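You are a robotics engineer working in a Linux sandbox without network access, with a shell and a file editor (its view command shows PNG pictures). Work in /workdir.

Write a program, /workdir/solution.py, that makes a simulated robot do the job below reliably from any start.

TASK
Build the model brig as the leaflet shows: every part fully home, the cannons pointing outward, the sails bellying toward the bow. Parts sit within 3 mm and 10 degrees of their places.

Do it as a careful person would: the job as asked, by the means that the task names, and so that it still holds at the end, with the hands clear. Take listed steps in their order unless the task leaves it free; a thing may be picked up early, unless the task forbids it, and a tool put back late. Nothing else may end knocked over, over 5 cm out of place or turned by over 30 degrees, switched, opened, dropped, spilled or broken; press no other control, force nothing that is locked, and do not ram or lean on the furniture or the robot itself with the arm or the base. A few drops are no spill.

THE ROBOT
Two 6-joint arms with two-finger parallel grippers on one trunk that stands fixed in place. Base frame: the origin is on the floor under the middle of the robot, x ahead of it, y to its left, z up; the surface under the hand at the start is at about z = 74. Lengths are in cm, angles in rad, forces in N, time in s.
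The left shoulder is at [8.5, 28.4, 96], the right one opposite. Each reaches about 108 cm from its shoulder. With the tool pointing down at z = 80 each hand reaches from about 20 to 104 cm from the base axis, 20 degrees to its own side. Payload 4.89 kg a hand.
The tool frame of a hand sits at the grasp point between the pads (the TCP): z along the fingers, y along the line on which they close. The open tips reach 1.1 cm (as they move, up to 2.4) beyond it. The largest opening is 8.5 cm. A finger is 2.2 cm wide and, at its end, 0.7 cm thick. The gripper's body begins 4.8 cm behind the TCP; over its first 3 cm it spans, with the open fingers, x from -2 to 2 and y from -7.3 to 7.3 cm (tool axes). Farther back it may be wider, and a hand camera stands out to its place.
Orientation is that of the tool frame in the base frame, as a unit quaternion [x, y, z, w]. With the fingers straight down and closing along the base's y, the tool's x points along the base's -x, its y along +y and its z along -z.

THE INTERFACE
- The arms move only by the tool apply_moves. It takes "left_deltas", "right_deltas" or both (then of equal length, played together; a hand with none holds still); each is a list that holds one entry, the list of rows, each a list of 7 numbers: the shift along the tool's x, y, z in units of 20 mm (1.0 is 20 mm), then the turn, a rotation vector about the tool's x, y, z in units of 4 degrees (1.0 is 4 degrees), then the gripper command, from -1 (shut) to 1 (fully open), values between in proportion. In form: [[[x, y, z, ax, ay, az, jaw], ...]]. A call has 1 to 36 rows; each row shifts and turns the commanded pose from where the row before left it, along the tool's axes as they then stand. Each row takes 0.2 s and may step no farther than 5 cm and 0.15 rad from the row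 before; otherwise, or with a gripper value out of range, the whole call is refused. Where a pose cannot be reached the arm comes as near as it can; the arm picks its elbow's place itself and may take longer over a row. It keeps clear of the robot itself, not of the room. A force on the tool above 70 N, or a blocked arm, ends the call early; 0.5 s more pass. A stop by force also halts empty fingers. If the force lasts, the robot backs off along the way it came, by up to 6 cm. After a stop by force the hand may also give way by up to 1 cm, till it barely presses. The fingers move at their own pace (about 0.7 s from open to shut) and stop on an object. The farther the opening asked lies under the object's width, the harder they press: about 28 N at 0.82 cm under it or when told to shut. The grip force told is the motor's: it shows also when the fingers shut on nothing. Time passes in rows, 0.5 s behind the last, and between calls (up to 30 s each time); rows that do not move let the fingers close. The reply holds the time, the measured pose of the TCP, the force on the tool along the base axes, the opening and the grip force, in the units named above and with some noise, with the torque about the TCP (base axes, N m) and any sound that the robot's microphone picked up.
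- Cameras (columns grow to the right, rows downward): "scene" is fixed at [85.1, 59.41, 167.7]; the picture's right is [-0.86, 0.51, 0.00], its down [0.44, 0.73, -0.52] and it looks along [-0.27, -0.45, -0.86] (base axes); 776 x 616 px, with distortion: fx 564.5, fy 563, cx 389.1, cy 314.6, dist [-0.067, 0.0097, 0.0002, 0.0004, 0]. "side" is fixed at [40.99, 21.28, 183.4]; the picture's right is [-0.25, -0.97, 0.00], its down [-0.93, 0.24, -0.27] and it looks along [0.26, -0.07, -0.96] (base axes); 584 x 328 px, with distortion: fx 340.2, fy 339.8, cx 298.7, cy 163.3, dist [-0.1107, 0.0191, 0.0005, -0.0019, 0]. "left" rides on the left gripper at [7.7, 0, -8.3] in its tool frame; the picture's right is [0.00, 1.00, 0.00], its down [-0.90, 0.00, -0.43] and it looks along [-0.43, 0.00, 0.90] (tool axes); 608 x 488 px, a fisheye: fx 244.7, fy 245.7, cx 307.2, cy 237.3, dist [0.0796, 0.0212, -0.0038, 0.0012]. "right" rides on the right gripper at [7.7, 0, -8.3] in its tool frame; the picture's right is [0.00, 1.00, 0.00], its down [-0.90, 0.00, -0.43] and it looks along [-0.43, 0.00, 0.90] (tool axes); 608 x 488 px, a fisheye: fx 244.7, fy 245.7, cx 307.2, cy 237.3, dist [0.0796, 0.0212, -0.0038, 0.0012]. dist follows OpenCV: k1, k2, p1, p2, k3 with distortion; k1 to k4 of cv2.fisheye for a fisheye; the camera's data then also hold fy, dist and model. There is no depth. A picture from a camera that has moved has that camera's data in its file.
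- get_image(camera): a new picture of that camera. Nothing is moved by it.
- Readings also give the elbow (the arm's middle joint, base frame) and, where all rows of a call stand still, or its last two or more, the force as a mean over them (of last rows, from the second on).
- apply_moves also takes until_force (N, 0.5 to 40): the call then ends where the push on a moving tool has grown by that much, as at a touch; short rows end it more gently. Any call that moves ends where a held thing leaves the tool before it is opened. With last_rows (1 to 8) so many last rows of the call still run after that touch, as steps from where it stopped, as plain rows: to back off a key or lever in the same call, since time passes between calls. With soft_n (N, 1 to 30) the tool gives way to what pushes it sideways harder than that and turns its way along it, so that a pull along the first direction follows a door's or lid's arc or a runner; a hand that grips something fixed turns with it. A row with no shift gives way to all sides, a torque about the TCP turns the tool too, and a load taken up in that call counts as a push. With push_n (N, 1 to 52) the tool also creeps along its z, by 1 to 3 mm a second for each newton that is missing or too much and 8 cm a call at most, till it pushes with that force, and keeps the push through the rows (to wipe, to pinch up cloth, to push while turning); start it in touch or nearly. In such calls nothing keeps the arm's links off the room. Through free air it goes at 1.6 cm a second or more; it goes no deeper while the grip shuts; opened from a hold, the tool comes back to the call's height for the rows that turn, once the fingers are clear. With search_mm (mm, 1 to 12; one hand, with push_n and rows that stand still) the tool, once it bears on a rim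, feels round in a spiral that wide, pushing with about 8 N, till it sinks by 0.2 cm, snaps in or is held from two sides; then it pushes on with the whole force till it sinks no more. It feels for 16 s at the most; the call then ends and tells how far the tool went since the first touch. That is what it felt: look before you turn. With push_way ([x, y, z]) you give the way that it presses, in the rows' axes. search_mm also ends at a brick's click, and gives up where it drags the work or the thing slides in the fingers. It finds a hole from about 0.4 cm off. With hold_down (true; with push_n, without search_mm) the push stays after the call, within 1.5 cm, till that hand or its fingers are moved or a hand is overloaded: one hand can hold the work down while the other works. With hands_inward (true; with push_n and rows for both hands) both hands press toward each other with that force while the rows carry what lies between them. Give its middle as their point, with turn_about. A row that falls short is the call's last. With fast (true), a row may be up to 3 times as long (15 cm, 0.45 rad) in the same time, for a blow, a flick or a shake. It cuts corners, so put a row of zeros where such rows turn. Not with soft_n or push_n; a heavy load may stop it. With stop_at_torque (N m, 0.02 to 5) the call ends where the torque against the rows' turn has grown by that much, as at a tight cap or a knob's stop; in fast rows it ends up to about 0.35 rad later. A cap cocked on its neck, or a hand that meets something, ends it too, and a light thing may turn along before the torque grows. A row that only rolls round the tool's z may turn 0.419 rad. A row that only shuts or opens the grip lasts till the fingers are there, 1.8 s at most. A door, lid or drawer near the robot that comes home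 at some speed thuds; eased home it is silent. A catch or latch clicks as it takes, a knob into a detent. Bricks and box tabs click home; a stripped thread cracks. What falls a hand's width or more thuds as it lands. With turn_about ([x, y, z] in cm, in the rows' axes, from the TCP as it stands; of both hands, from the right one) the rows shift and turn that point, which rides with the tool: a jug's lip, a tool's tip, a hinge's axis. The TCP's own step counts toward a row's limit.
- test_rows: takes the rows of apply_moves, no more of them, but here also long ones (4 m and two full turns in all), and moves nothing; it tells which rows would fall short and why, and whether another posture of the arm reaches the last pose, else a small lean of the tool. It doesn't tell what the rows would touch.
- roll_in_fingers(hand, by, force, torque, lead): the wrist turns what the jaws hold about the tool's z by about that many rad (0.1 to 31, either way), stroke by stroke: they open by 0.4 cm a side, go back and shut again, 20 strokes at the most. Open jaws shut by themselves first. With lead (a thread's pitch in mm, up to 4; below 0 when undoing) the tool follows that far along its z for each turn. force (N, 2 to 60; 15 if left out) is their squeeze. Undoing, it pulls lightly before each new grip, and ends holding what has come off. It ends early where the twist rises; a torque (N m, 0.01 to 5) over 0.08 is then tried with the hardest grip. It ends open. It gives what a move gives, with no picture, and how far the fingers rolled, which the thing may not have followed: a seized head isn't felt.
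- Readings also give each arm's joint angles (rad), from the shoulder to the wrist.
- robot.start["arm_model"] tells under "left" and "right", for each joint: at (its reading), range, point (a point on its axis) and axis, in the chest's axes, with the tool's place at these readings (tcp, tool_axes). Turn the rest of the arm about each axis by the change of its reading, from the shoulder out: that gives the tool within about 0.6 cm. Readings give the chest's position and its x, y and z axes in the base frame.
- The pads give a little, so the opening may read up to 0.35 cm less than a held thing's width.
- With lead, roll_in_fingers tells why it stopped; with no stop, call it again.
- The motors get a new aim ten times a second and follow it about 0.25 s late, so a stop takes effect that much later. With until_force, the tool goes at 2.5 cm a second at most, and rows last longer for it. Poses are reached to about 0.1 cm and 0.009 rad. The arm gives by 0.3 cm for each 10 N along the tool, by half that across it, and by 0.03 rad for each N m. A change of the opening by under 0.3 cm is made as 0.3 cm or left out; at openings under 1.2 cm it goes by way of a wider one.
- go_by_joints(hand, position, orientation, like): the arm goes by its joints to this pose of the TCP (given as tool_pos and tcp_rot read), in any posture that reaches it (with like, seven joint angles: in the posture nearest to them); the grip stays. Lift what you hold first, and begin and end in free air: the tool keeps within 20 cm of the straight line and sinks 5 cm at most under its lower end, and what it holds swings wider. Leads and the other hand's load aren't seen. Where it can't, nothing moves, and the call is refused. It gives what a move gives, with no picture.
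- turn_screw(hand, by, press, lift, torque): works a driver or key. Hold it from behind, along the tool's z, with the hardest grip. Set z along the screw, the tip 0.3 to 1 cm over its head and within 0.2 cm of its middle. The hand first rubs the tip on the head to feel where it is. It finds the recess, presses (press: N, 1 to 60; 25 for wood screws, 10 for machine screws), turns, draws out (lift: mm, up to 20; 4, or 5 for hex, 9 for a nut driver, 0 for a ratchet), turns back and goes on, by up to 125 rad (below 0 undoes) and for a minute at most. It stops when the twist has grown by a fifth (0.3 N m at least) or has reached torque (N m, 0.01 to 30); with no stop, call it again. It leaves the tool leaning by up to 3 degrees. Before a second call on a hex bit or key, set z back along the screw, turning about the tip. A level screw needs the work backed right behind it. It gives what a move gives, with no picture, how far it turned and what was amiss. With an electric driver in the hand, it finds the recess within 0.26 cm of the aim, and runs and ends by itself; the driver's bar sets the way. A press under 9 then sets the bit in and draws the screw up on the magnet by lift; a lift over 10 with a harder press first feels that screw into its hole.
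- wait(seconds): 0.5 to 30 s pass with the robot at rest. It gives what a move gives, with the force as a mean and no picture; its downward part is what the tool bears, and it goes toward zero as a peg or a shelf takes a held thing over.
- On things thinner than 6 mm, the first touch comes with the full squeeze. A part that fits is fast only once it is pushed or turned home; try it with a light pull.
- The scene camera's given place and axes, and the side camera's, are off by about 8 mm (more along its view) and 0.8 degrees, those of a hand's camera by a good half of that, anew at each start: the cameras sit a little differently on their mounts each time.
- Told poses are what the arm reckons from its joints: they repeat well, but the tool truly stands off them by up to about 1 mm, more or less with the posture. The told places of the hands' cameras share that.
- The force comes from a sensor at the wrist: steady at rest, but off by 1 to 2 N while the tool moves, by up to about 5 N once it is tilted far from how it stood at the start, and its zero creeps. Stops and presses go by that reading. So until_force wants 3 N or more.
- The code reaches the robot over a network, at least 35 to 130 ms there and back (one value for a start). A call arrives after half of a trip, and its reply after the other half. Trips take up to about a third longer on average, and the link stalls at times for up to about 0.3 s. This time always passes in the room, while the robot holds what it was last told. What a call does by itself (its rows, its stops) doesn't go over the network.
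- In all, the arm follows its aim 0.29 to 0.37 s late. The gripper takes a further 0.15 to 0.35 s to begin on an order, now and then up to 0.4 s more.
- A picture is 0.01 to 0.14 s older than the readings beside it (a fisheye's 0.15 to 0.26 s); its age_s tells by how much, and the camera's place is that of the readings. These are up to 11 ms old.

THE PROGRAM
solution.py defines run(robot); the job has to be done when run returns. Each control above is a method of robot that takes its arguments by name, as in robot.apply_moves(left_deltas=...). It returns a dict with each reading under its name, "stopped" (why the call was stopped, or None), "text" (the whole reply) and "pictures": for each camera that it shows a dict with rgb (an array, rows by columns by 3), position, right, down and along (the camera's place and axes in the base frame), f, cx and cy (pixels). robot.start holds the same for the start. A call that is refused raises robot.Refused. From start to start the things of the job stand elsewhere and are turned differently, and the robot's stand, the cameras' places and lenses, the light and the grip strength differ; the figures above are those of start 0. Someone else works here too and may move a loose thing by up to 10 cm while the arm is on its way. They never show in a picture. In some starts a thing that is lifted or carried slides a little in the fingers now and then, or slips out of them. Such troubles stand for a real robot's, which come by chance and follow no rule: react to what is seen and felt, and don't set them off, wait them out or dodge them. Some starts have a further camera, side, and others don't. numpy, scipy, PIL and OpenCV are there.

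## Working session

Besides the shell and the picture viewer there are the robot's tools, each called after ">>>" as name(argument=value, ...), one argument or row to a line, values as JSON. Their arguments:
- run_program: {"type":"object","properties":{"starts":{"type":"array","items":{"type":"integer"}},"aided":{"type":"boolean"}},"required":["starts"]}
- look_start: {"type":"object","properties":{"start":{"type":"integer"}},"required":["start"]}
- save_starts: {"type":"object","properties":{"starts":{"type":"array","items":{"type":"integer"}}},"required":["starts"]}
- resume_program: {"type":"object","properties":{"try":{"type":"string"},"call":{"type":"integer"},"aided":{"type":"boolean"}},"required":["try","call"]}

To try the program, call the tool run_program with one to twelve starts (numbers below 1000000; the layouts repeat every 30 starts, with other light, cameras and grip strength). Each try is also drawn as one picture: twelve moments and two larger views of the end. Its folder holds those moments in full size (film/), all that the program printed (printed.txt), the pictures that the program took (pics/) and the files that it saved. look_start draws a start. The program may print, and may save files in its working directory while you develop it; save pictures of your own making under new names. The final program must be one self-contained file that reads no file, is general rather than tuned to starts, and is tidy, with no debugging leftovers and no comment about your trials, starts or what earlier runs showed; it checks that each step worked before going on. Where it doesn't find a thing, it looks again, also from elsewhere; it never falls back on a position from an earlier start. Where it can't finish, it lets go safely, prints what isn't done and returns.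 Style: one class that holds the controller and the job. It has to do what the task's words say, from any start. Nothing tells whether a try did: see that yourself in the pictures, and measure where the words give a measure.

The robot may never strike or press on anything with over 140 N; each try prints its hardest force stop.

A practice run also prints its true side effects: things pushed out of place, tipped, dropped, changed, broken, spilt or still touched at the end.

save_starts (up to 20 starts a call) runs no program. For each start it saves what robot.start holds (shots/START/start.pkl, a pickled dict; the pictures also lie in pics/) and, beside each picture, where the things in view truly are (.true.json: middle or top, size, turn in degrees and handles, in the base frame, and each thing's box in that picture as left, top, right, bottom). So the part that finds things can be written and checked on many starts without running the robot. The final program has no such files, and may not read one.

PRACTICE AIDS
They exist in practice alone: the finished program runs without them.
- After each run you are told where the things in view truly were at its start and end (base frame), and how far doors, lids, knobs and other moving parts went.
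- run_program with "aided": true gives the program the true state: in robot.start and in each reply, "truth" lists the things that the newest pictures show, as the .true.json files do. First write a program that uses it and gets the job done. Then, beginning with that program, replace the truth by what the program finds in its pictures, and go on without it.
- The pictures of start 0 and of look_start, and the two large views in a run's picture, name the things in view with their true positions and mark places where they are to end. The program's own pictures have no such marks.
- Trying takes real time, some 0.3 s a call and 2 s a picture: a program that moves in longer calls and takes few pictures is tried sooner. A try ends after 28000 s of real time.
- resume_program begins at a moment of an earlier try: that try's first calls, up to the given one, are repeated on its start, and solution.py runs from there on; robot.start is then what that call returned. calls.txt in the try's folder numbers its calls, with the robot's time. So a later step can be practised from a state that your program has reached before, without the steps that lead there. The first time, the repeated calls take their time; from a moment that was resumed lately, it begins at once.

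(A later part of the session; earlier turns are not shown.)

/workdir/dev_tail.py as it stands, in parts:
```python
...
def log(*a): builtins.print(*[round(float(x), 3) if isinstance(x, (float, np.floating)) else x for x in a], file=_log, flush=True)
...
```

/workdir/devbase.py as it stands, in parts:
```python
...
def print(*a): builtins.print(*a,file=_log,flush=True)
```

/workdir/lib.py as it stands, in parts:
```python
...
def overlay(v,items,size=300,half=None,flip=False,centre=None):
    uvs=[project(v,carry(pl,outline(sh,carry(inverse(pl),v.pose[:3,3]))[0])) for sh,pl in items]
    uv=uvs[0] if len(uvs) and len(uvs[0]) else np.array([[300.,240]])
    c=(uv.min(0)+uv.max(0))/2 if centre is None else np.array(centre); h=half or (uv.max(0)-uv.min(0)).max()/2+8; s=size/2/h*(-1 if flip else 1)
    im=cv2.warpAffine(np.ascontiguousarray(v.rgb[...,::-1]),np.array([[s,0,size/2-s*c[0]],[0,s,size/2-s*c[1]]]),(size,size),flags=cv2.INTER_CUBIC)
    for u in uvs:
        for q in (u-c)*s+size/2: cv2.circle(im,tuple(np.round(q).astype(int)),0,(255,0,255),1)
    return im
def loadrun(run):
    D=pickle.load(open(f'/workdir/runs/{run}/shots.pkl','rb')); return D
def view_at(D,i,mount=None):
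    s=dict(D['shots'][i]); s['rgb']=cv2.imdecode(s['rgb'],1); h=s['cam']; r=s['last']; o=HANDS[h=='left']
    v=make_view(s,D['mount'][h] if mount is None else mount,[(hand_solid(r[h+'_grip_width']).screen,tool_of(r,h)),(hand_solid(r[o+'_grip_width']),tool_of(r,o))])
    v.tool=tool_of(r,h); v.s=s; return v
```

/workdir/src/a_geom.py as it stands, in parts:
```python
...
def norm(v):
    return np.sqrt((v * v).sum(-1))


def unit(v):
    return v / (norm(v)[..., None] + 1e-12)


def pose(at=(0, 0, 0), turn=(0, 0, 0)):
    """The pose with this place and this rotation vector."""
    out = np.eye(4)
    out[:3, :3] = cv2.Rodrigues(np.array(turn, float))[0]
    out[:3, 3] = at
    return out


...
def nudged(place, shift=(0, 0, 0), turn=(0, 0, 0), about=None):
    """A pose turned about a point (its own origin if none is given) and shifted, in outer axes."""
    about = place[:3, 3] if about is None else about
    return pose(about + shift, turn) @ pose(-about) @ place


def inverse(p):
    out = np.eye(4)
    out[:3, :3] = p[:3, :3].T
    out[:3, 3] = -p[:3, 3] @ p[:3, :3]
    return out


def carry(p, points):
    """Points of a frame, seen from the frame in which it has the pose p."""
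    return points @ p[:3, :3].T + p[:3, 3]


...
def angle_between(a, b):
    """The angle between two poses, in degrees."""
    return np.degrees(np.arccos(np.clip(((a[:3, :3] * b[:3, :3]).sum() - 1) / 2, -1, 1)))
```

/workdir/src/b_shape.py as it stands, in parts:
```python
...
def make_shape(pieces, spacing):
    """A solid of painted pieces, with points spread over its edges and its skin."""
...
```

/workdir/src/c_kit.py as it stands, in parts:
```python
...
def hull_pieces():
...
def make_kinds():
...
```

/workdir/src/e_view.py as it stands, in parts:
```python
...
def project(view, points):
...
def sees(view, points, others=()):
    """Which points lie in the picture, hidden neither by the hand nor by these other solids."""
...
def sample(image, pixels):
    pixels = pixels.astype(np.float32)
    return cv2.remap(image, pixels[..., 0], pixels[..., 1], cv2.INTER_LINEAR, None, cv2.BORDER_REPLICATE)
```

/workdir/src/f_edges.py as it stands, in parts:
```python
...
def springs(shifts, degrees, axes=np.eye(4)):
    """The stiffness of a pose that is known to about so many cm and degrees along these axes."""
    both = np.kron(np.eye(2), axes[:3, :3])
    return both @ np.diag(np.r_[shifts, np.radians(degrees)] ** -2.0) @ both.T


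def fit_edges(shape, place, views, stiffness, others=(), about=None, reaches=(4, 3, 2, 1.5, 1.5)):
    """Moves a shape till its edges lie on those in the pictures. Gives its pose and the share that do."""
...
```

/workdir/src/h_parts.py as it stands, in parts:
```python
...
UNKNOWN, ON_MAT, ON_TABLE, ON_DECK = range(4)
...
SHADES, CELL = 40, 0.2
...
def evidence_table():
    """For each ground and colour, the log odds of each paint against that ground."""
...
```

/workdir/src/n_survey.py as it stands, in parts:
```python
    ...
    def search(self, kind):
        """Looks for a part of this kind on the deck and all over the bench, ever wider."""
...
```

```bash
cd /workdir && python3 sumlog.py -v 013_start34 | cut -c1-260
```

```text
## 013_start34
 EXAMINE F:cannon [49.69 11.52 74.82] up 1.00 sc 22 sh 0.56 UNSURE
t87 cannon S l c0.6 w1.6: A0.56 L0.44[0.04 0.02 0.] R238/0.91 t0.01 p22:-0.09/-0.09 r-0.16 H0.53[-0.02 -0.04 0.03]
t121 cannon S l c0.6 w1.6: A0.61 L0.55[-0. -0.05 0.] R237/0.91 t0.00 p22:-0.13/-0.13 r-0.17 H0.52[0.02 0.02 0.02]
t146 cannon S l c0.6 w1.6: A0.65 L0.61[-0.05 0. -0.] R288/0.93 t-0.04 p22:-0.10/-0.10 r-0.20 H0.53[-0. 0. 0.03]
t174 cannon S l c1.2 w1.6: A0.57 L0.64[-0.04 -0.01 -0.] R243/0.93 t0.01 p22:-0.12/-0.12 r-0.18 H0.43[0. -0.02 0.02]
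t206 boat S l c0.1 w2.2: A0.77 L0.71[-0.05 -0.02 -0.01] R143/0.91 t-0.03 p22:-0.34/-0.34 r-0.68 H0.77[-0.04 0.02 0.02]
t232 deck house S l c0.4 w4.2: A0.59 L0.75[-0.05 -0. -0.01] R72/0.91 t-0.05 p22:-0.17/-0.18 r-0.28 H0.62[-0.03 0.01 -0.01]
t262 helm S l c0.4 w1.8: A0.57 STOP[158]stopped in row 11 (left hand): the held thing left the tool; the commanded pose  SOUND heard thud RESCAN F:helm [61.48 0.02 74.8] up 1.00 sc 16 sh 0.45 sure FAILED helm
t285 helm S l c0.4 w1.8: A0.50 L0.63[0.07 0. 0.] R145/0.70 t-0.03 p22:-0.19/-0.19 r-0.25 H0.59[0.02 0.02 -0.]
t321 mast S r c0.1 w0.8: A0.58 L0.55[-0.16 0. -0.] R81/0.90 t-0.13 p22:-0.17/-0.17 r-0.24 H0.60[0. -0.05 0.]
t357 mast S r c0.3 w0.8: A0.64 L0.60[0.03 -0.01 -0.] R116/0.79 t-0.00 p22:-0.01/-0.01 r-0.02 H0.56[0.04 -0.03 -0.01]
t390 wide sail S l c0.6 w1.64: A0.63 L0.54[-0.04 0.01 -0.01] S0.55 t-0.09 p22:-0.32/-0.30 r-0.54 H0.59[-0.04 0.01 -0.02]
t429 wide sail S l c0.6 w1.64: A0.66 L0.55[0.03 -0.01 -0.] S0.50 t-0.06 p22:-0.10/-0.08 r-0.32 H0.66[-0.01 0.02 -0.] EXAMINE F:topmast [84.85 -27.49 75.71] up -0.15 sc 32 sh 0.59 UNSURE
t466 topmast S r c0.1 w0.6: A0.54 L0.64[-0.03 -0. 0.] S0.55 t-0.08 p22:-0.15/-0.11 r-0.18 H0.62[-0.09 -0.04 -0.01]
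t503 topmast R r c1.8 w0.92: A0.60 SET_DOWN L0.59[-0. 0.01 0.04] EXAMINE F:topmast [54.85 2.37 76.47] up -0.17 sc 39 sh 0.70 UNSURE
t543 topmast S l c2.5 w0.6: A0.74 FAILED topmast EXAMINE F:topmast [54.92 2.49 76.48] up -0.17 sc 39 sh 0.69 UNSURE
t575 topmast S r c2.6 w0.6: A0.75 L0.67[0.01 0.04 0.02] S0.55 t-0.17 p22:-0.22/-0.18 r-0.25 H0.69[0.02 -0.07 -0.09]
t614 narrow sail S l c0.6 w1.44: A0.63 L0.43[-0.05 -0. -0.] S0.64 t-0.00 p22:-0.26/-0.26 r-0.62 H0.57[0.1 0.08 0.01]
t652 narrow sail S l c0.7 w1.44: A0.65 L0.41[0.01 -0. 0.] S0.70 t-0.12 p22:-0.16/-0.15 r-0.18 H0.59[0.02 0.06 -0.]
t686 pennant S r c0.3 w1.4: A0.47 L0.63[0.01 -0.01 0.] S0.51 t-0.04 p22:-0.13/-0.05 r-0.14 H0.47[0.04 0.02 -0.]
t724 pennant S l c0.3 w1.4: A0.45 L0.56[0.01 0. 0.] S0.77 t0.08 p22:-0.04/0.04 r-0.05 H0.45[-0.08 0.02 -0.01]
end t 765 cpu 23.038
```

```bash
cd /workdir && cat > t13.py <<'EOF'
from devlib import *
import re, collections
K=make_kinds(); H=make_shape(hull_pieces(),0.5)
def likeness(shape,place,view,others):
    at,eye=carry(place,shape.skin_at),view.pose[:3,3]
    areas=shape.skin_area*np.maximum((unit(eye-at)@place[:3,:3]*shape.skin_way).sum(1),0)
    areas=areas*sees(view,at+0.08*shape.skin_way@place[:3,:3].T,others+[(shape,place)])
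    col=sample(view.smooth,project(view,at)[None])[0]*view.gains
    sh=np.minimum(np.sqrt(col / 280) * SHADES, SHADES - 1).astype(np.int32) @ (SHADES ** 2, SHADES, 1)
    ev=np.minimum(*[evidence_table()[g*SHADES**3+sh,shape.skin_paint] for g in (ON_TABLE,ON_DECK)])
    return (areas*ev).sum()/(areas.sum()+0.5),areas.sum()
R=collections.defaultdict(lambda:([],[],[],[]))
for run in sys.argv[1:]:
    D=loadrun(run); L=open(f'runs/{run}/log.txt').read().splitlines()
    pics=[]; after=[]
    for l in L:
        m=re.search(r'picture (\d+)',l)
        if m: pics.append(int(m[1]))
        if l.startswith('seated'): after.append(pics[-1])
    for j,i in enumerate(after):
        v=view_at(D,i); w=v.s['world']; n,p,_=w[-1]; k=K[n]
        others=[(H if a=='hull' else K[a].shape,b) for a,b,c in w[:-1] if a]
        R[n][0].append(likeness(k.shape,p,v,others)[0])
        R[n][2].append(likeness(k.shape,nudged(p,-0.5*Z),v,others)[0])
        for i2 in after[:j]:
            v=view_at(D,i2)
            others=[(H if a=='hull' else K[a].shape,b) for a,b,c in v.s['world'] if a]
            if norm(v.pose[:3,3]-p[:3,3])<30 and v.pose[2,3]>p[2,3]+6:
                e,a=likeness(k.shape,p,v,others)
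                if a>2: R[n][1].append(e)
for n,(a,b,c,d) in R.items(): print(f'{n:12}','there',np.percentile(a,[0,50,100]).round(2),'low',np.percentile(c,[0,50,100]).round(2),'gone',len(b),np.percentile(b or [9],[0,50,90,100]).round(2))
EOF
python3 t13.py 013_start34 013_start45 013_start35
```

```text
cannon       there [1.89 2.92 3.63] low [2.15 3.   3.68] gone 15 [-1.54 -1.37 -1.09 -1.05]
boat         there [0.89 1.69 1.74] low [0.56 1.01 1.23] gone 12 [-1.52 -1.23 -0.99 -0.84]
deck house   there [3.37 3.73 3.77] low [3.3  3.49 3.57] gone 15 [-1.92 -1.72 -0.59  1.73]
helm         there [0.71 1.02 1.4 ] low [0.6  1.06 1.34] gone 13 [-0.58  0.07  0.5   0.52]
mast         there [0.51 0.91 1.45] low [0.87 1.11 1.35] gone 35 [-1.68 -0.89 -0.37 -0.06]
wide sail    there [-1.24 -0.92 -0.52] low [-1.46 -1.06 -0.76] gone 51 [-1.69 -0.89 -0.25  0.42]
topmast      there [2.04 2.46 2.75] low [1.82 2.33 2.65] gone 45 [-1.96 -1.03 -0.26  0.55]
narrow sail  there [-1.22 -0.66 -0.46] low [-1.28 -0.82 -0.58] gone 31 [-1.55 -0.6   0.15  0.89]
pennant      there [-0.04  0.79  1.18] low [-0.21  0.64  1.01] gone 16 [-1.79 -0.75 -0.36 -0.3 ]
```

```bash
cd /workdir && ls runs | tr '\n' ' '; echo; for r in runs/01[0-3]*; do echo "## $r"; grep -h -E "^touch|^searched" $r/log.txt | awk '{printf "%s%.2f ", substr($1,1,1), $2}'; echo; grep -h "refit_load" $r/log.txt | tr -d '[]' | awk '{ if ($4*$4+$5*$5+$6*$6>0.012 || $8*$8+$9*$9+$10*$10>4 || $2<0.35) print "   ",$0}'; grep -h -c "left the tool" $r/log.txt; done 2>&1 | cut -c1-200
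```

```text
002_start1 004_start0 005_start0 006_start0 006_start10 006_start3 007_start0 008_start0 009_start0 009_start1 010_start0 010_start1 010_start7 010_start9 011_start1 012_start33 012_start34 012_start35 012_start36 012_start42 012_start44 012_start45 012_start47 012_start50 012_start53 012_start56 012_start58 013_start33 013_start34 013_start35 013_start45 
## runs/010_start0

    refit_load 0.528 shift  0.14 -0.03  0.   turn  0.02 -0.04  0.3 
    refit_load 0.497 shift -0.16 -0.01  0.06 turn -0.05 -1.33 -0.05
    refit_load 0.586 shift  0.2  -0.03  0.01 turn 0.   0.05 0.2 
    refit_load 0.582 shift 0.11 0.02 0.01 turn -0.2   0.36  0.06
0
## runs/010_start1

    refit_load 0.627 shift -0.1  -0.12 -0.01 turn  0.23  0.17 -0.34
0
## runs/010_start7

    refit_load 0.577 shift -0.03 -0.11 -0.01 turn  0.17  0.84 -0.58
    refit_load 0.337 shift -0.03 -0.   -0.   turn  0.01 -0.3   0.12
0
## runs/010_start9

    refit_load 0.486 shift -0.13  0.01  0.05 turn  0.15 -1.02 -0.02
    refit_load 0.501 shift 0.15 0.01 0.01 turn  0.22  0.36 -0.01
    refit_load 0.502 shift  0.16 -0.02 -0.   turn 0.26 1.28 0.06
0
## runs/011_start1
grep: runs/011_start1/log.txt: No such file or directory

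grep: runs/011_start1/log.txt: No such file or directory
grep: runs/011_start1/log.txt: No such file or directory
## runs/012_start33

0
## runs/012_start34

0
## runs/012_start35

0
## runs/012_start36

0
## runs/012_start42

0
## runs/012_start44

0
## runs/012_start45

0
## runs/012_start47

0
## runs/012_start50

0
## runs/012_start53

0
## runs/012_start56

0
## runs/012_start58

0
## runs/013_start33

0
## runs/013_start34
t0.01 t0.00 t-0.04 t0.01 t-0.03 t-0.05 t-0.03 t-0.13 t-0.00 t-0.09 t-0.06 t-0.08 t-0.17 t-0.00 t-0.12 t-0.04 t0.08 
    refit_load 0.547 shift -0.16  0.   -0.   turn -0.03 -0.81  0.07
1
## runs/013_start35
t0.02 t-0.02 t0.86 s0.34 t0.00 t-0.02 t-0.06 t-0.03 t1.94 s-0.04 t-0.06 t0.03 t-0.03 t-0.09 t-0.09 t0.01 t0.10 t-0.07 t-0.10 
    refit_load 0.339 shift -0.05 -0.03 -0.   turn -0.06  0.4  -0.16
    refit_load 0.411 shift  0.14 -0.05  0.   turn  0.06  0.39 -0.39
    refit_load 0.536 shift -0.08  0.08 -0.   turn -0.17  0.    0.81
    refit_load 0.321 shift 0.1  0.   0.01 turn  0.03  0.28 -0.37
0
## runs/013_start45
t-0.03 t-0.03 t-0.01 t-0.02 t-0.03 t-0.04 t-0.05 t-0.04 t1.90 s-0.26 t-0.04 t-0.09 t-0.11 t1.05 s-0.23 t1.95 s-0.26 t1.88 s-0.35 t-0.04 t-0.05 
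    refit_load 0.381 shift 0.12 0.05 0.   turn -0.03  0.33 -0.47
    refit_load 0.259 shift  0.08 -0.06  0.01 turn 0.02 0.18 0.1 
0
```

```bash
cd /workdir && python3 sumlog.py -v 013_start45 | cut -c1-200 | tail -12; cat > t14.py <<'EOF'
from devlib import *
import re
K=make_kinds(); H=make_shape(hull_pieces(),0.5)
run=sys.argv[1]; D=loadrun(run); L=open(f'runs/{run}/log.txt').read().splitlines()
pics=[]; ims=[]
for j,l in enumerate(L):
    m=re.search(r'picture (\d+)',l)
    if m: pics.append(int(m[1]))
    if l.startswith('refit_load'):
        i=pics[-1]; v=view_at(D,i); n,g=v.s['load']
        nxt=[x for x in L[j:j+14] if x.startswith('touch')]
        if len(sys.argv)>2 and not (nxt and float(nxt[0].split()[1])>0.2): continue
        tool=v.tool; pl,sh=fit_edges(K[n].shape,tool@g,[v],springs((0.1,0.04,0.02),(0.4,1,1),tool),about=carry(tool,1.5*Z))
        ims.append(overlay(v,[(K[n].shape,pl)],size=400,half=90,centre=project(v,carry(tool,3*Z))))
cv2.imwrite('v/a.png',np.hstack(ims[:4]))
EOF
python3 t14.py 013_start45 x
```

```text
t315 helm S l c0.4 w1.8: A0.52 L0.56[0.03 -0.01 -0.] R110/0.56 t-0.05 p22:-0.48/-0.48 r-0.52 H0.51[0.06 0.01 -0.01]
t346 mast S r c0.1 w0.8: A0.54 L0.59[-0.05 -0.06 -0.] R53/0.88 t-0.04 p22:-0.26/-0.25 r-0.25 H0.57[-0.02 -0.03 0.]
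t382 mast S r c0.4 w0.8: A0.57 L0.57[0.05 -0.06 -0.01] R101/0.68 t1.90 s-0.26 p22:-0.27/-0.26 r-0.27 H0.58[-0.01 -0.05 -0.] EXAMINE F:wide sail [78. 36.94 79.97] up 1.00 sc 169 sh 0.73 sure
t437 wide sail S l c0.6 w1.64: A0.55 L0.48[-0.07 -0.03 0.01] S0.45 t-0.04 p22:-0.31/-0.29 r-0.60 H0.44[0. 0.04 -0.01]
t473 wide sail S l c0.9 w1.64: A0.54 L0.48[-0. 0.01 0.01] S0.43 t-0.09 p22:-0.28/-0.26 r-0.47 H0.54[-0.02 0.04 -0.02]
t505 topmast S r c0.2 w0.6: A0.62 L0.55[0. -0.07 0.] S0.49 t-0.11 p22:-0.26/-0.22 r-0.27 H0.59[-0.05 -0.11 -0.01]
t541 topmast S r c0.5 w0.6: A0.60 L0.61[0.02 -0.08 -0.01] S0.55 t1.05 s-0.23 p22:-0.51/-0.46 r-0.52 H0.56[-0.02 -0.06 -0.03]
t588 narrow sail S l c0.7 w1.44: A0.56 L0.53[-0.01 -0.04 0.] S0.61 t1.95 STOP[316]stopped in row 2 (left hand): it sank and bears again, or is held from two sides s-0.26 p22:-0.50/-0.49 r-0.83 H0.56[0
t627 narrow sail S r c1.6 w1.44: A0.46 L0.26[0.08 -0.06 0.01] S0.62 t1.88 STOP[335]stopped in row 2 (right hand): it sank and bears again, or is held from two side s-0.35 p22:-0.72/-0.72 r-1.00 H0.50[
t688 pennant S r c0.3 w1.4: A0.40 L0.54[-0.04 -0.05 0.] S0.68 t-0.04 p22:-0.40/-0.30 r-0.43 H0.43[0.09 -0.02 0.02]
t720 pennant S r c1.3 w1.4: A0.49 L0.55[0.01 -0.05 0.] S0.72 t-0.05 p22:-0.14/-0.08 r-0.17 H0.50[0.02 0.02 0.01]
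end t 760 cpu 28.152
```

View /workdir/v/a.png

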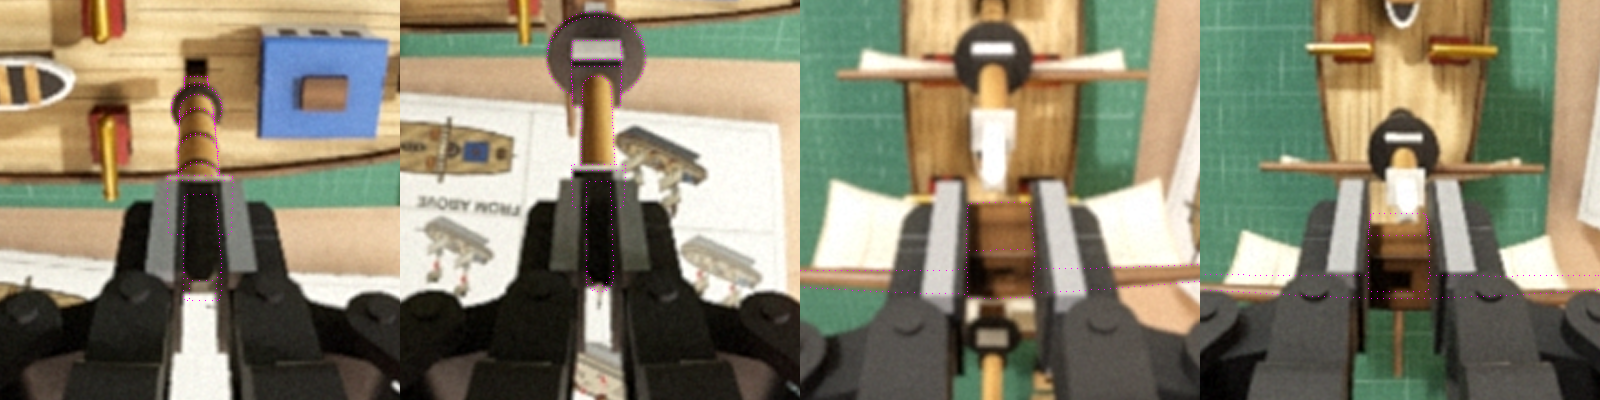

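```bash
cd /workdir && cat > t15.py <<'EOF'
from devlib import *
import re
K=make_kinds(); H=make_shape(hull_pieces(),0.5)
def refit(shape,grip,tool,view,bias=0.06):
    pads=carry(tool,1.5*Z)
    best=fit_edges(shape,tool@grip,[view],springs((0.1,0.04,0.02),(0.4,1,1),tool),about=pads); base=best[1]; best=best[0],best[1]+bias
    for slide,tip in itertools.product((0,0.3,0.6),(0,-4,4,-8,8)):
        g=nudged(tool@grip,-slide*Z,np.radians(tip)*tool[:3,1],pads)
        f=fit_edges(shape,g,[view],springs((0.1,0.04,0.1),(0.4,2,1),tool),about=pads)
        if f[1]>best[1]: best=f
    return best[0],best[1],base
rng=np.random.default_rng(0)
for run in sys.argv[1:]:
  D=loadrun(run); L=open(f'runs/{run}/log.txt').read().splitlines(); pics=[]
  for j,l in enumerate(L):
    m=re.search(r'picture (\d+)',l)
    if m: pics.append(int(m[1]))
    if l.startswith('refit_load'):
        v=view_at(D,pics[-1]); n,g=v.s['load']; tool=v.tool; sh=K[n].shape; pads=carry(tool,1.5*Z)
        ref,s0=fit_edges(sh,tool@g,[v],springs((0.1,0.04,0.02),(0.4,1,1),tool),about=pads)
        t=time.time(); out=[]
        for slide,tip in ((0,0),(0.4,0),(0,5),(0.2,-3),(0.5,-6)):
            p=nudged(tool@g,slide*Z,np.radians(tip)*tool[:3,1],pads)
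            q,s,b=refit(sh,inverse(tool)@p,tool,v); old=fit_edges(sh,p,[v],springs((0.1,0.04,0.02),(0.4,1,1),tool),about=pads)[0]
            out.append(f'{b:.2f}>{s:.2f} {norm(old[:2,3]-ref[:2,3]):.2f}>{norm(q[:2,3]-ref[:2,3]):.2f},{angle_between(q,ref):.0f}')
        print(f'{n[:7]:8}',' | '.join(out),f'{(time.time()-t)/5:.2f}s')
EOF
python3 t15.py 013_start45 013_start35
```

```text
cannon   0.47>0.53 0.00>0.00,0 | 0.33>0.50 0.19>0.16,6 | 0.40>0.49 0.19>0.00,0 | 0.35>0.50 0.07>0.05,0 | 0.32>0.50 0.09>0.22,13 0.08s
cannon   0.54>0.60 0.00>0.00,0 | 0.43>0.56 0.23>0.06,7 | 0.50>0.56 0.07>0.07,6 | 0.54>0.60 0.08>0.08,2 | 0.31>0.54 0.21>0.04,1 0.08s
cannon   0.44>0.50 0.00>0.00,0 | 0.28>0.46 0.02>0.01,1 | 0.34>0.46 0.10>0.06,2 | 0.42>0.48 0.08>0.08,3 | 0.31>0.46 0.19>0.10,1 0.08s
cannon   0.38>0.44 0.00>0.00,0 | 0.29>0.39 0.20>0.00,3 | 0.38>0.44 0.10>0.10,4 | 0.22>0.39 0.21>0.05,4 | 0.23>0.39 0.20>0.12,1 0.09s
cannon   0.50>0.56 0.00>0.00,0 | 0.38>0.52 0.22>0.09,2 | 0.47>0.53 0.10>0.15,9 | 0.51>0.57 0.09>0.09,3 | 0.40>0.53 0.16>0.03,1 0.08s
boat     0.53>0.59 0.00>0.00,0 | 0.47>0.55 0.24>0.01,0 | 0.44>0.55 0.23>0.06,1 | 0.45>0.54 0.02>0.03,1 | 0.35>0.53 0.07>0.03,0 0.12s
deck ho  0.64>0.70 0.00>0.00,0 | 0.36>0.64 0.19>0.01,0 | 0.44>0.64 0.05>0.01,0 | 0.54>0.64 0.08>0.02,0 | 0.37>0.63 0.05>0.01,0 0.14s
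helm     0.57>0.63 0.00>0.00,0 | 0.42>0.56 0.02>0.02,1 | 0.48>0.57 0.13>0.01,1 | 0.44>0.56 0.14>0.03,1 | 0.42>0.56 0.20>0.03,0 0.11s
mast     0.59>0.65 0.00>0.00,0 | 0.56>0.62 0.14>0.14,0 | 0.40>0.59 0.72>0.00,0 | 0.45>0.59 0.18>0.01,0 | 0.30>0.58 1.02>0.02,0 0.13s
mast     0.57>0.63 0.00>0.00,0 | 0.51>0.57 0.13>0.03,0 | 0.41>0.57 0.75>0.02,0 | 0.44>0.58 0.22>0.05,0 | 0.38>0.57 1.23>0.05,0 0.12s
wide sa  0.48>0.54 0.00>0.00,0 | 0.34>0.51 0.02>0.06,1 | 0.43>0.49 0.07>0.07,3 | 0.34>0.52 0.04>0.02,0 | 0.24>0.50 0.09>0.03,0 0.08s
wide sa  0.48>0.54 0.00>0.00,0 | 0.32>0.51 0.01>0.06,2 | 0.44>0.50 0.04>0.04,3 | 0.28>0.48 0.15>0.08,1 | 0.18>0.48 0.12>0.05,1 0.08s
topmast  0.55>0.61 0.00>0.00,0 | 0.49>0.55 0.16>0.05,0 | 0.31>0.55 0.66>0.01,0 | 0.26>0.55 0.46>0.03,0 | 0.24>0.55 0.78>0.04,0 0.13s
topmast  0.61>0.67 0.00>0.00,0 | 0.54>0.61 0.24>0.00,0 | 0.32>0.61 0.65>0.02,0 | 0.34>0.61 0.18>0.04,0 | 0.28>0.61 0.79>0.06,0 0.13s
narrow   0.53>0.59 0.00>0.00,0 | 0.38>0.55 0.13>0.03,7 | 0.46>0.56 0.02>0.04,7 | 0.34>0.59 0.11>0.01,6 | 0.32>0.51 0.16>0.07,1 0.08s
narrow   0.26>0.35 0.00>0.31,9 | 0.33>0.58 0.14>0.12,8 | 0.23>0.36 0.13>0.45,13 | 0.40>0.46 0.24>0.24,3 | 0.30>0.49 0.08>0.14,7 0.08s
pennant  0.54>0.60 0.00>0.00,0 | 0.51>0.57 0.22>0.22,1 | 0.51>0.57 0.17>0.17,5 | 0.52>0.58 0.01>0.01,3 | 0.51>0.57 0.05>0.05,1 0.09s
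pennant  0.55>0.61 0.00>0.00,0 | 0.49>0.57 0.09>0.05,1 | 0.52>0.58 0.14>0.14,5 | 0.47>0.57 0.00>0.10,1 | 0.46>0.58 0.12>0.03,1 0.09s
cannon   0.36>0.42 0.00>0.00,0 | 0.25>0.38 0.12>0.09,10 | 0.32>0.38 0.07>0.07,4 | 0.26>0.37 0.10>0.14,7 | 0.20>0.35 0.09>0.09,5 0.08s
cannon   0.34>0.40 0.00>0.00,0 | 0.29>0.38 0.09>0.06,8 | 0.29>0.35 0.08>0.08,4 | 0.29>0.37 0.05>0.10,1 | 0.24>0.38 0.14>0.14,14 0.08s
cannon   0.41>0.47 0.00>0.00,0 | 0.29>0.44 0.10>0.10,1 | 0.37>0.44 0.08>0.13,1 | 0.24>0.43 0.28>0.09,1 | 0.27>0.44 0.31>0.07,1 0.09s
cannon   0.54>0.60 0.00>0.00,0 | 0.39>0.54 0.22>0.02,1 | 0.43>0.53 0.12>0.02,0 | 0.53>0.59 0.08>0.08,2 | 0.20>0.54 0.12>0.04,1 0.09s
cannon   0.42>0.48 0.00>0.00,0 | 0.31>0.45 0.21>0.15,8 | 0.41>0.47 0.06>0.06,5 | 0.39>0.45 0.07>0.07,2 | 0.24>0.43 0.25>0.03,1 0.08s
boat     0.45>0.51 0.00>0.00,0 | 0.26>0.49 0.04>0.04,1 | 0.38>0.48 0.22>0.04,0 | 0.44>0.50 0.06>0.06,1 | 0.34>0.50 0.05>0.04,1 0.12s
deck ho  0.57>0.63 0.00>0.00,0 | 0.26>0.60 0.20>0.04,0 | 0.54>0.60 0.03>0.03,1 | 0.57>0.63 0.08>0.08,0 | 0.32>0.59 0.18>0.04,0 0.14s
helm     0.44>0.50 0.00>0.00,0 | 0.25>0.47 0.07>0.09,0 | 0.43>0.49 0.11>0.11,4 | 0.27>0.48 0.10>0.03,3 | 0.25>0.48 0.24>0.09,1 0.09s
helm     0.41>0.47 0.00>0.00,0 | 0.34>0.43 0.02>0.05,2 | 0.39>0.45 0.14>0.14,4 | 0.38>0.44 0.15>0.15,3 | 0.36>0.42 0.28>0.04,1 0.10s
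mast     0.47>0.53 0.00>0.00,0 | 0.46>0.52 0.16>0.16,0 | 0.34>0.49 0.92>0.02,0 | 0.33>0.49 0.29>0.05,0 | 0.26>0.49 1.06>0.03,0 0.13s
mast     0.48>0.54 0.00>0.00,0 | 0.49>0.55 0.16>0.16,0 | 0.40>0.48 0.73>0.01,0 | 0.37>0.50 0.24>0.05,0 | 0.32>0.50 1.26>0.06,0 0.13s
wide sa  0.38>0.44 0.00>0.00,0 | 0.22>0.43 0.02>0.06,1 | 0.31>0.40 0.04>0.03,1 | 0.30>0.41 0.14>0.02,1 | 0.11>0.40 0.06>0.04,1 0.08s
wide sa  0.48>0.54 0.00>0.00,0 | 0.35>0.53 0.29>0.06,0 | 0.44>0.50 0.06>0.06,4 | 0.25>0.49 0.03>0.03,1 | 0.14>0.49 0.15>0.04,1 0.09s
topmast  0.50>0.56 0.00>0.00,0 | 0.41>0.51 0.16>0.05,0 | 0.29>0.51 0.70>0.01,0 | 0.20>0.52 0.51>0.03,0 | 0.16>0.51 0.83>0.03,0 0.13s
topmast  0.53>0.59 0.00>0.00,0 | 0.45>0.54 0.16>0.00,0 | 0.30>0.53 0.66>0.02,0 | 0.21>0.52 0.49>0.03,0 | 0.19>0.52 0.78>0.03,0 0.13s
narrow   0.37>0.45 0.00>0.06,4 | 0.29>0.46 0.05>0.01,4 | 0.33>0.44 0.04>0.06,3 | 0.23>0.44 0.08>0.10,4 | 0.25>0.44 0.02>0.10,3 0.08s
narrow   0.32>0.42 0.00>0.09,6 | 0.22>0.42 0.15>0.07,6 | 0.35>0.43 0.04>0.09,6 | 0.09>0.43 0.09>0.05,5 | 0.09>0.35 0.26>0.11,1 0.08s
pennant  0.39>0.45 0.00>0.00,0 | 0.37>0.43 0.25>0.25,0 | 0.35>0.41 0.20>0.01,1 | 0.36>0.42 0.06>0.06,2 | 0.34>0.42 0.14>0.06,1 0.09s
pennant  0.44>0.50 0.00>0.00,0 | 0.45>0.51 0.23>0.23,0 | 0.41>0.47 0.14>0.14,5 | 0.42>0.48 0.09>0.09,3 | 0.39>0.45 0.06>0.10,2 0.09s
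```

```bash
cd /workdir && cat > t16.py <<'EOF'
from devlib import *
import re
K=make_kinds(); ims=[]
for run in sys.argv[1:]:
  D=loadrun(run); L=open(f'runs/{run}/log.txt').read().splitlines(); pics=[]
  for j,l in enumerate(L):
    m=re.search(r'picture (\d+)',l)
    if m: pics.append(int(m[1]))
    if l.startswith('refit_load'):
        v=view_at(D,pics[-1]); n,g=v.s['load']; tool=v.tool; sh=K[n].shape; pads=carry(tool,1.5*Z)
        if n!='narrow sail': continue
        ref,s0=fit_edges(sh,tool@g,[v],springs((0.1,0.04,0.02),(0.4,1,1),tool),about=pads)
        F=[]
        for slide,tip in itertools.product((-.15,0,.15,0.3,.45,0.6),(0,-4,4,-8,8,-12,12)):
            f=fit_edges(sh,nudged(tool@g,-slide*Z,np.radians(tip)*tool[:3,1],pads),[v],springs((0.1,0.04,0.1),(0.4,2,1),tool),about=pads)
            F.append((f[1],slide,tip,f[0]))
        F.sort(key=lambda f:-f[0]); print(run,round(s0,2),[(round(f[0],2),f[1],f[2],(f[3]-ref)[:3,3].round(2).tolist()) for f in F[:4]], 'tilt',round(np.degrees(np.arccos(-tool[2,2]))))
        c=project(v,carry(ref,0.9*Z))
        ims.append(np.vstack([overlay(v,[(sh,p)],size=400,half=38,centre=c) for p in (ref,F[0][3])]))
cv2.imwrite('v/a.png',np.hstack(ims[:4]))
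EOF
python3 t16.py 013_start45 013_start35 013_start34
```

```text
013_start45 0.53 [(np.float64(0.56), 0, 4, [0.0, 0.03, -0.04]), (np.float64(0.55), 0.3, 0, [0.0, -0.12, -0.14]), (np.float64(0.55), 0, 8, [0.0, 0.05, -0.04]), (np.float64(0.54), 0.15, 0, [0.0, -0.06, -0.07])] tilt 1
013_start45 0.26 [(np.float64(0.4), -0.15, -4, [-0.0, -0.24, 0.21]), (np.float64(0.39), 0.45, -12, [0.02, -0.42, -0.26]), (np.float64(0.38), -0.15, -8, [-0.0, -0.25, 0.26]), (np.float64(0.37), 0.15, -8, [0.01, -0.31, -0.04])] tilt 15
013_start35 0.37 [(np.float64(0.45), 0, -4, [0.0, -0.06, 0.01]), (np.float64(0.44), 0.15, -4, [0.0, -0.13, -0.06]), (np.float64(0.41), 0.3, -4, [0.01, -0.2, -0.13]), (np.float64(0.41), 0, -8, [0.0, -0.08, 0.02])] tilt 2
013_start35 0.32 [(np.float64(0.43), 0.15, 4, [-0.01, -0.06, -0.16]), (np.float64(0.42), 0.3, 8, [-0.01, -0.09, -0.23]), (np.float64(0.41), 0.3, 4, [-0.01, -0.11, -0.23]), (np.float64(0.41), 0.15, 8, [-0.01, -0.04, -0.16])] tilt 0
013_start34 0.44 [(np.float64(0.51), 0.15, -4, [0.0, -0.11, -0.04]), (np.float64(0.47), 0, -4, [0.0, -0.03, 0.04]), (np.float64(0.46), -0.15, -4, [0.01, 0.05, 0.12]), (np.float64(0.44), 0, -8, [0.0, -0.06, 0.06])] tilt 0
013_start34 0.41 [(np.float64(0.43), -0.15, 12, [0.0, 0.2, 0.1]), (np.float64(0.42), 0.15, 0, [-0.0, -0.07, -0.09]), (np.float64(0.42), 0.3, 0, [0.0, -0.13, -0.17]), (np.float64(0.42), 0, 0, [0.0, -0.0, -0.0])] tilt 1
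```

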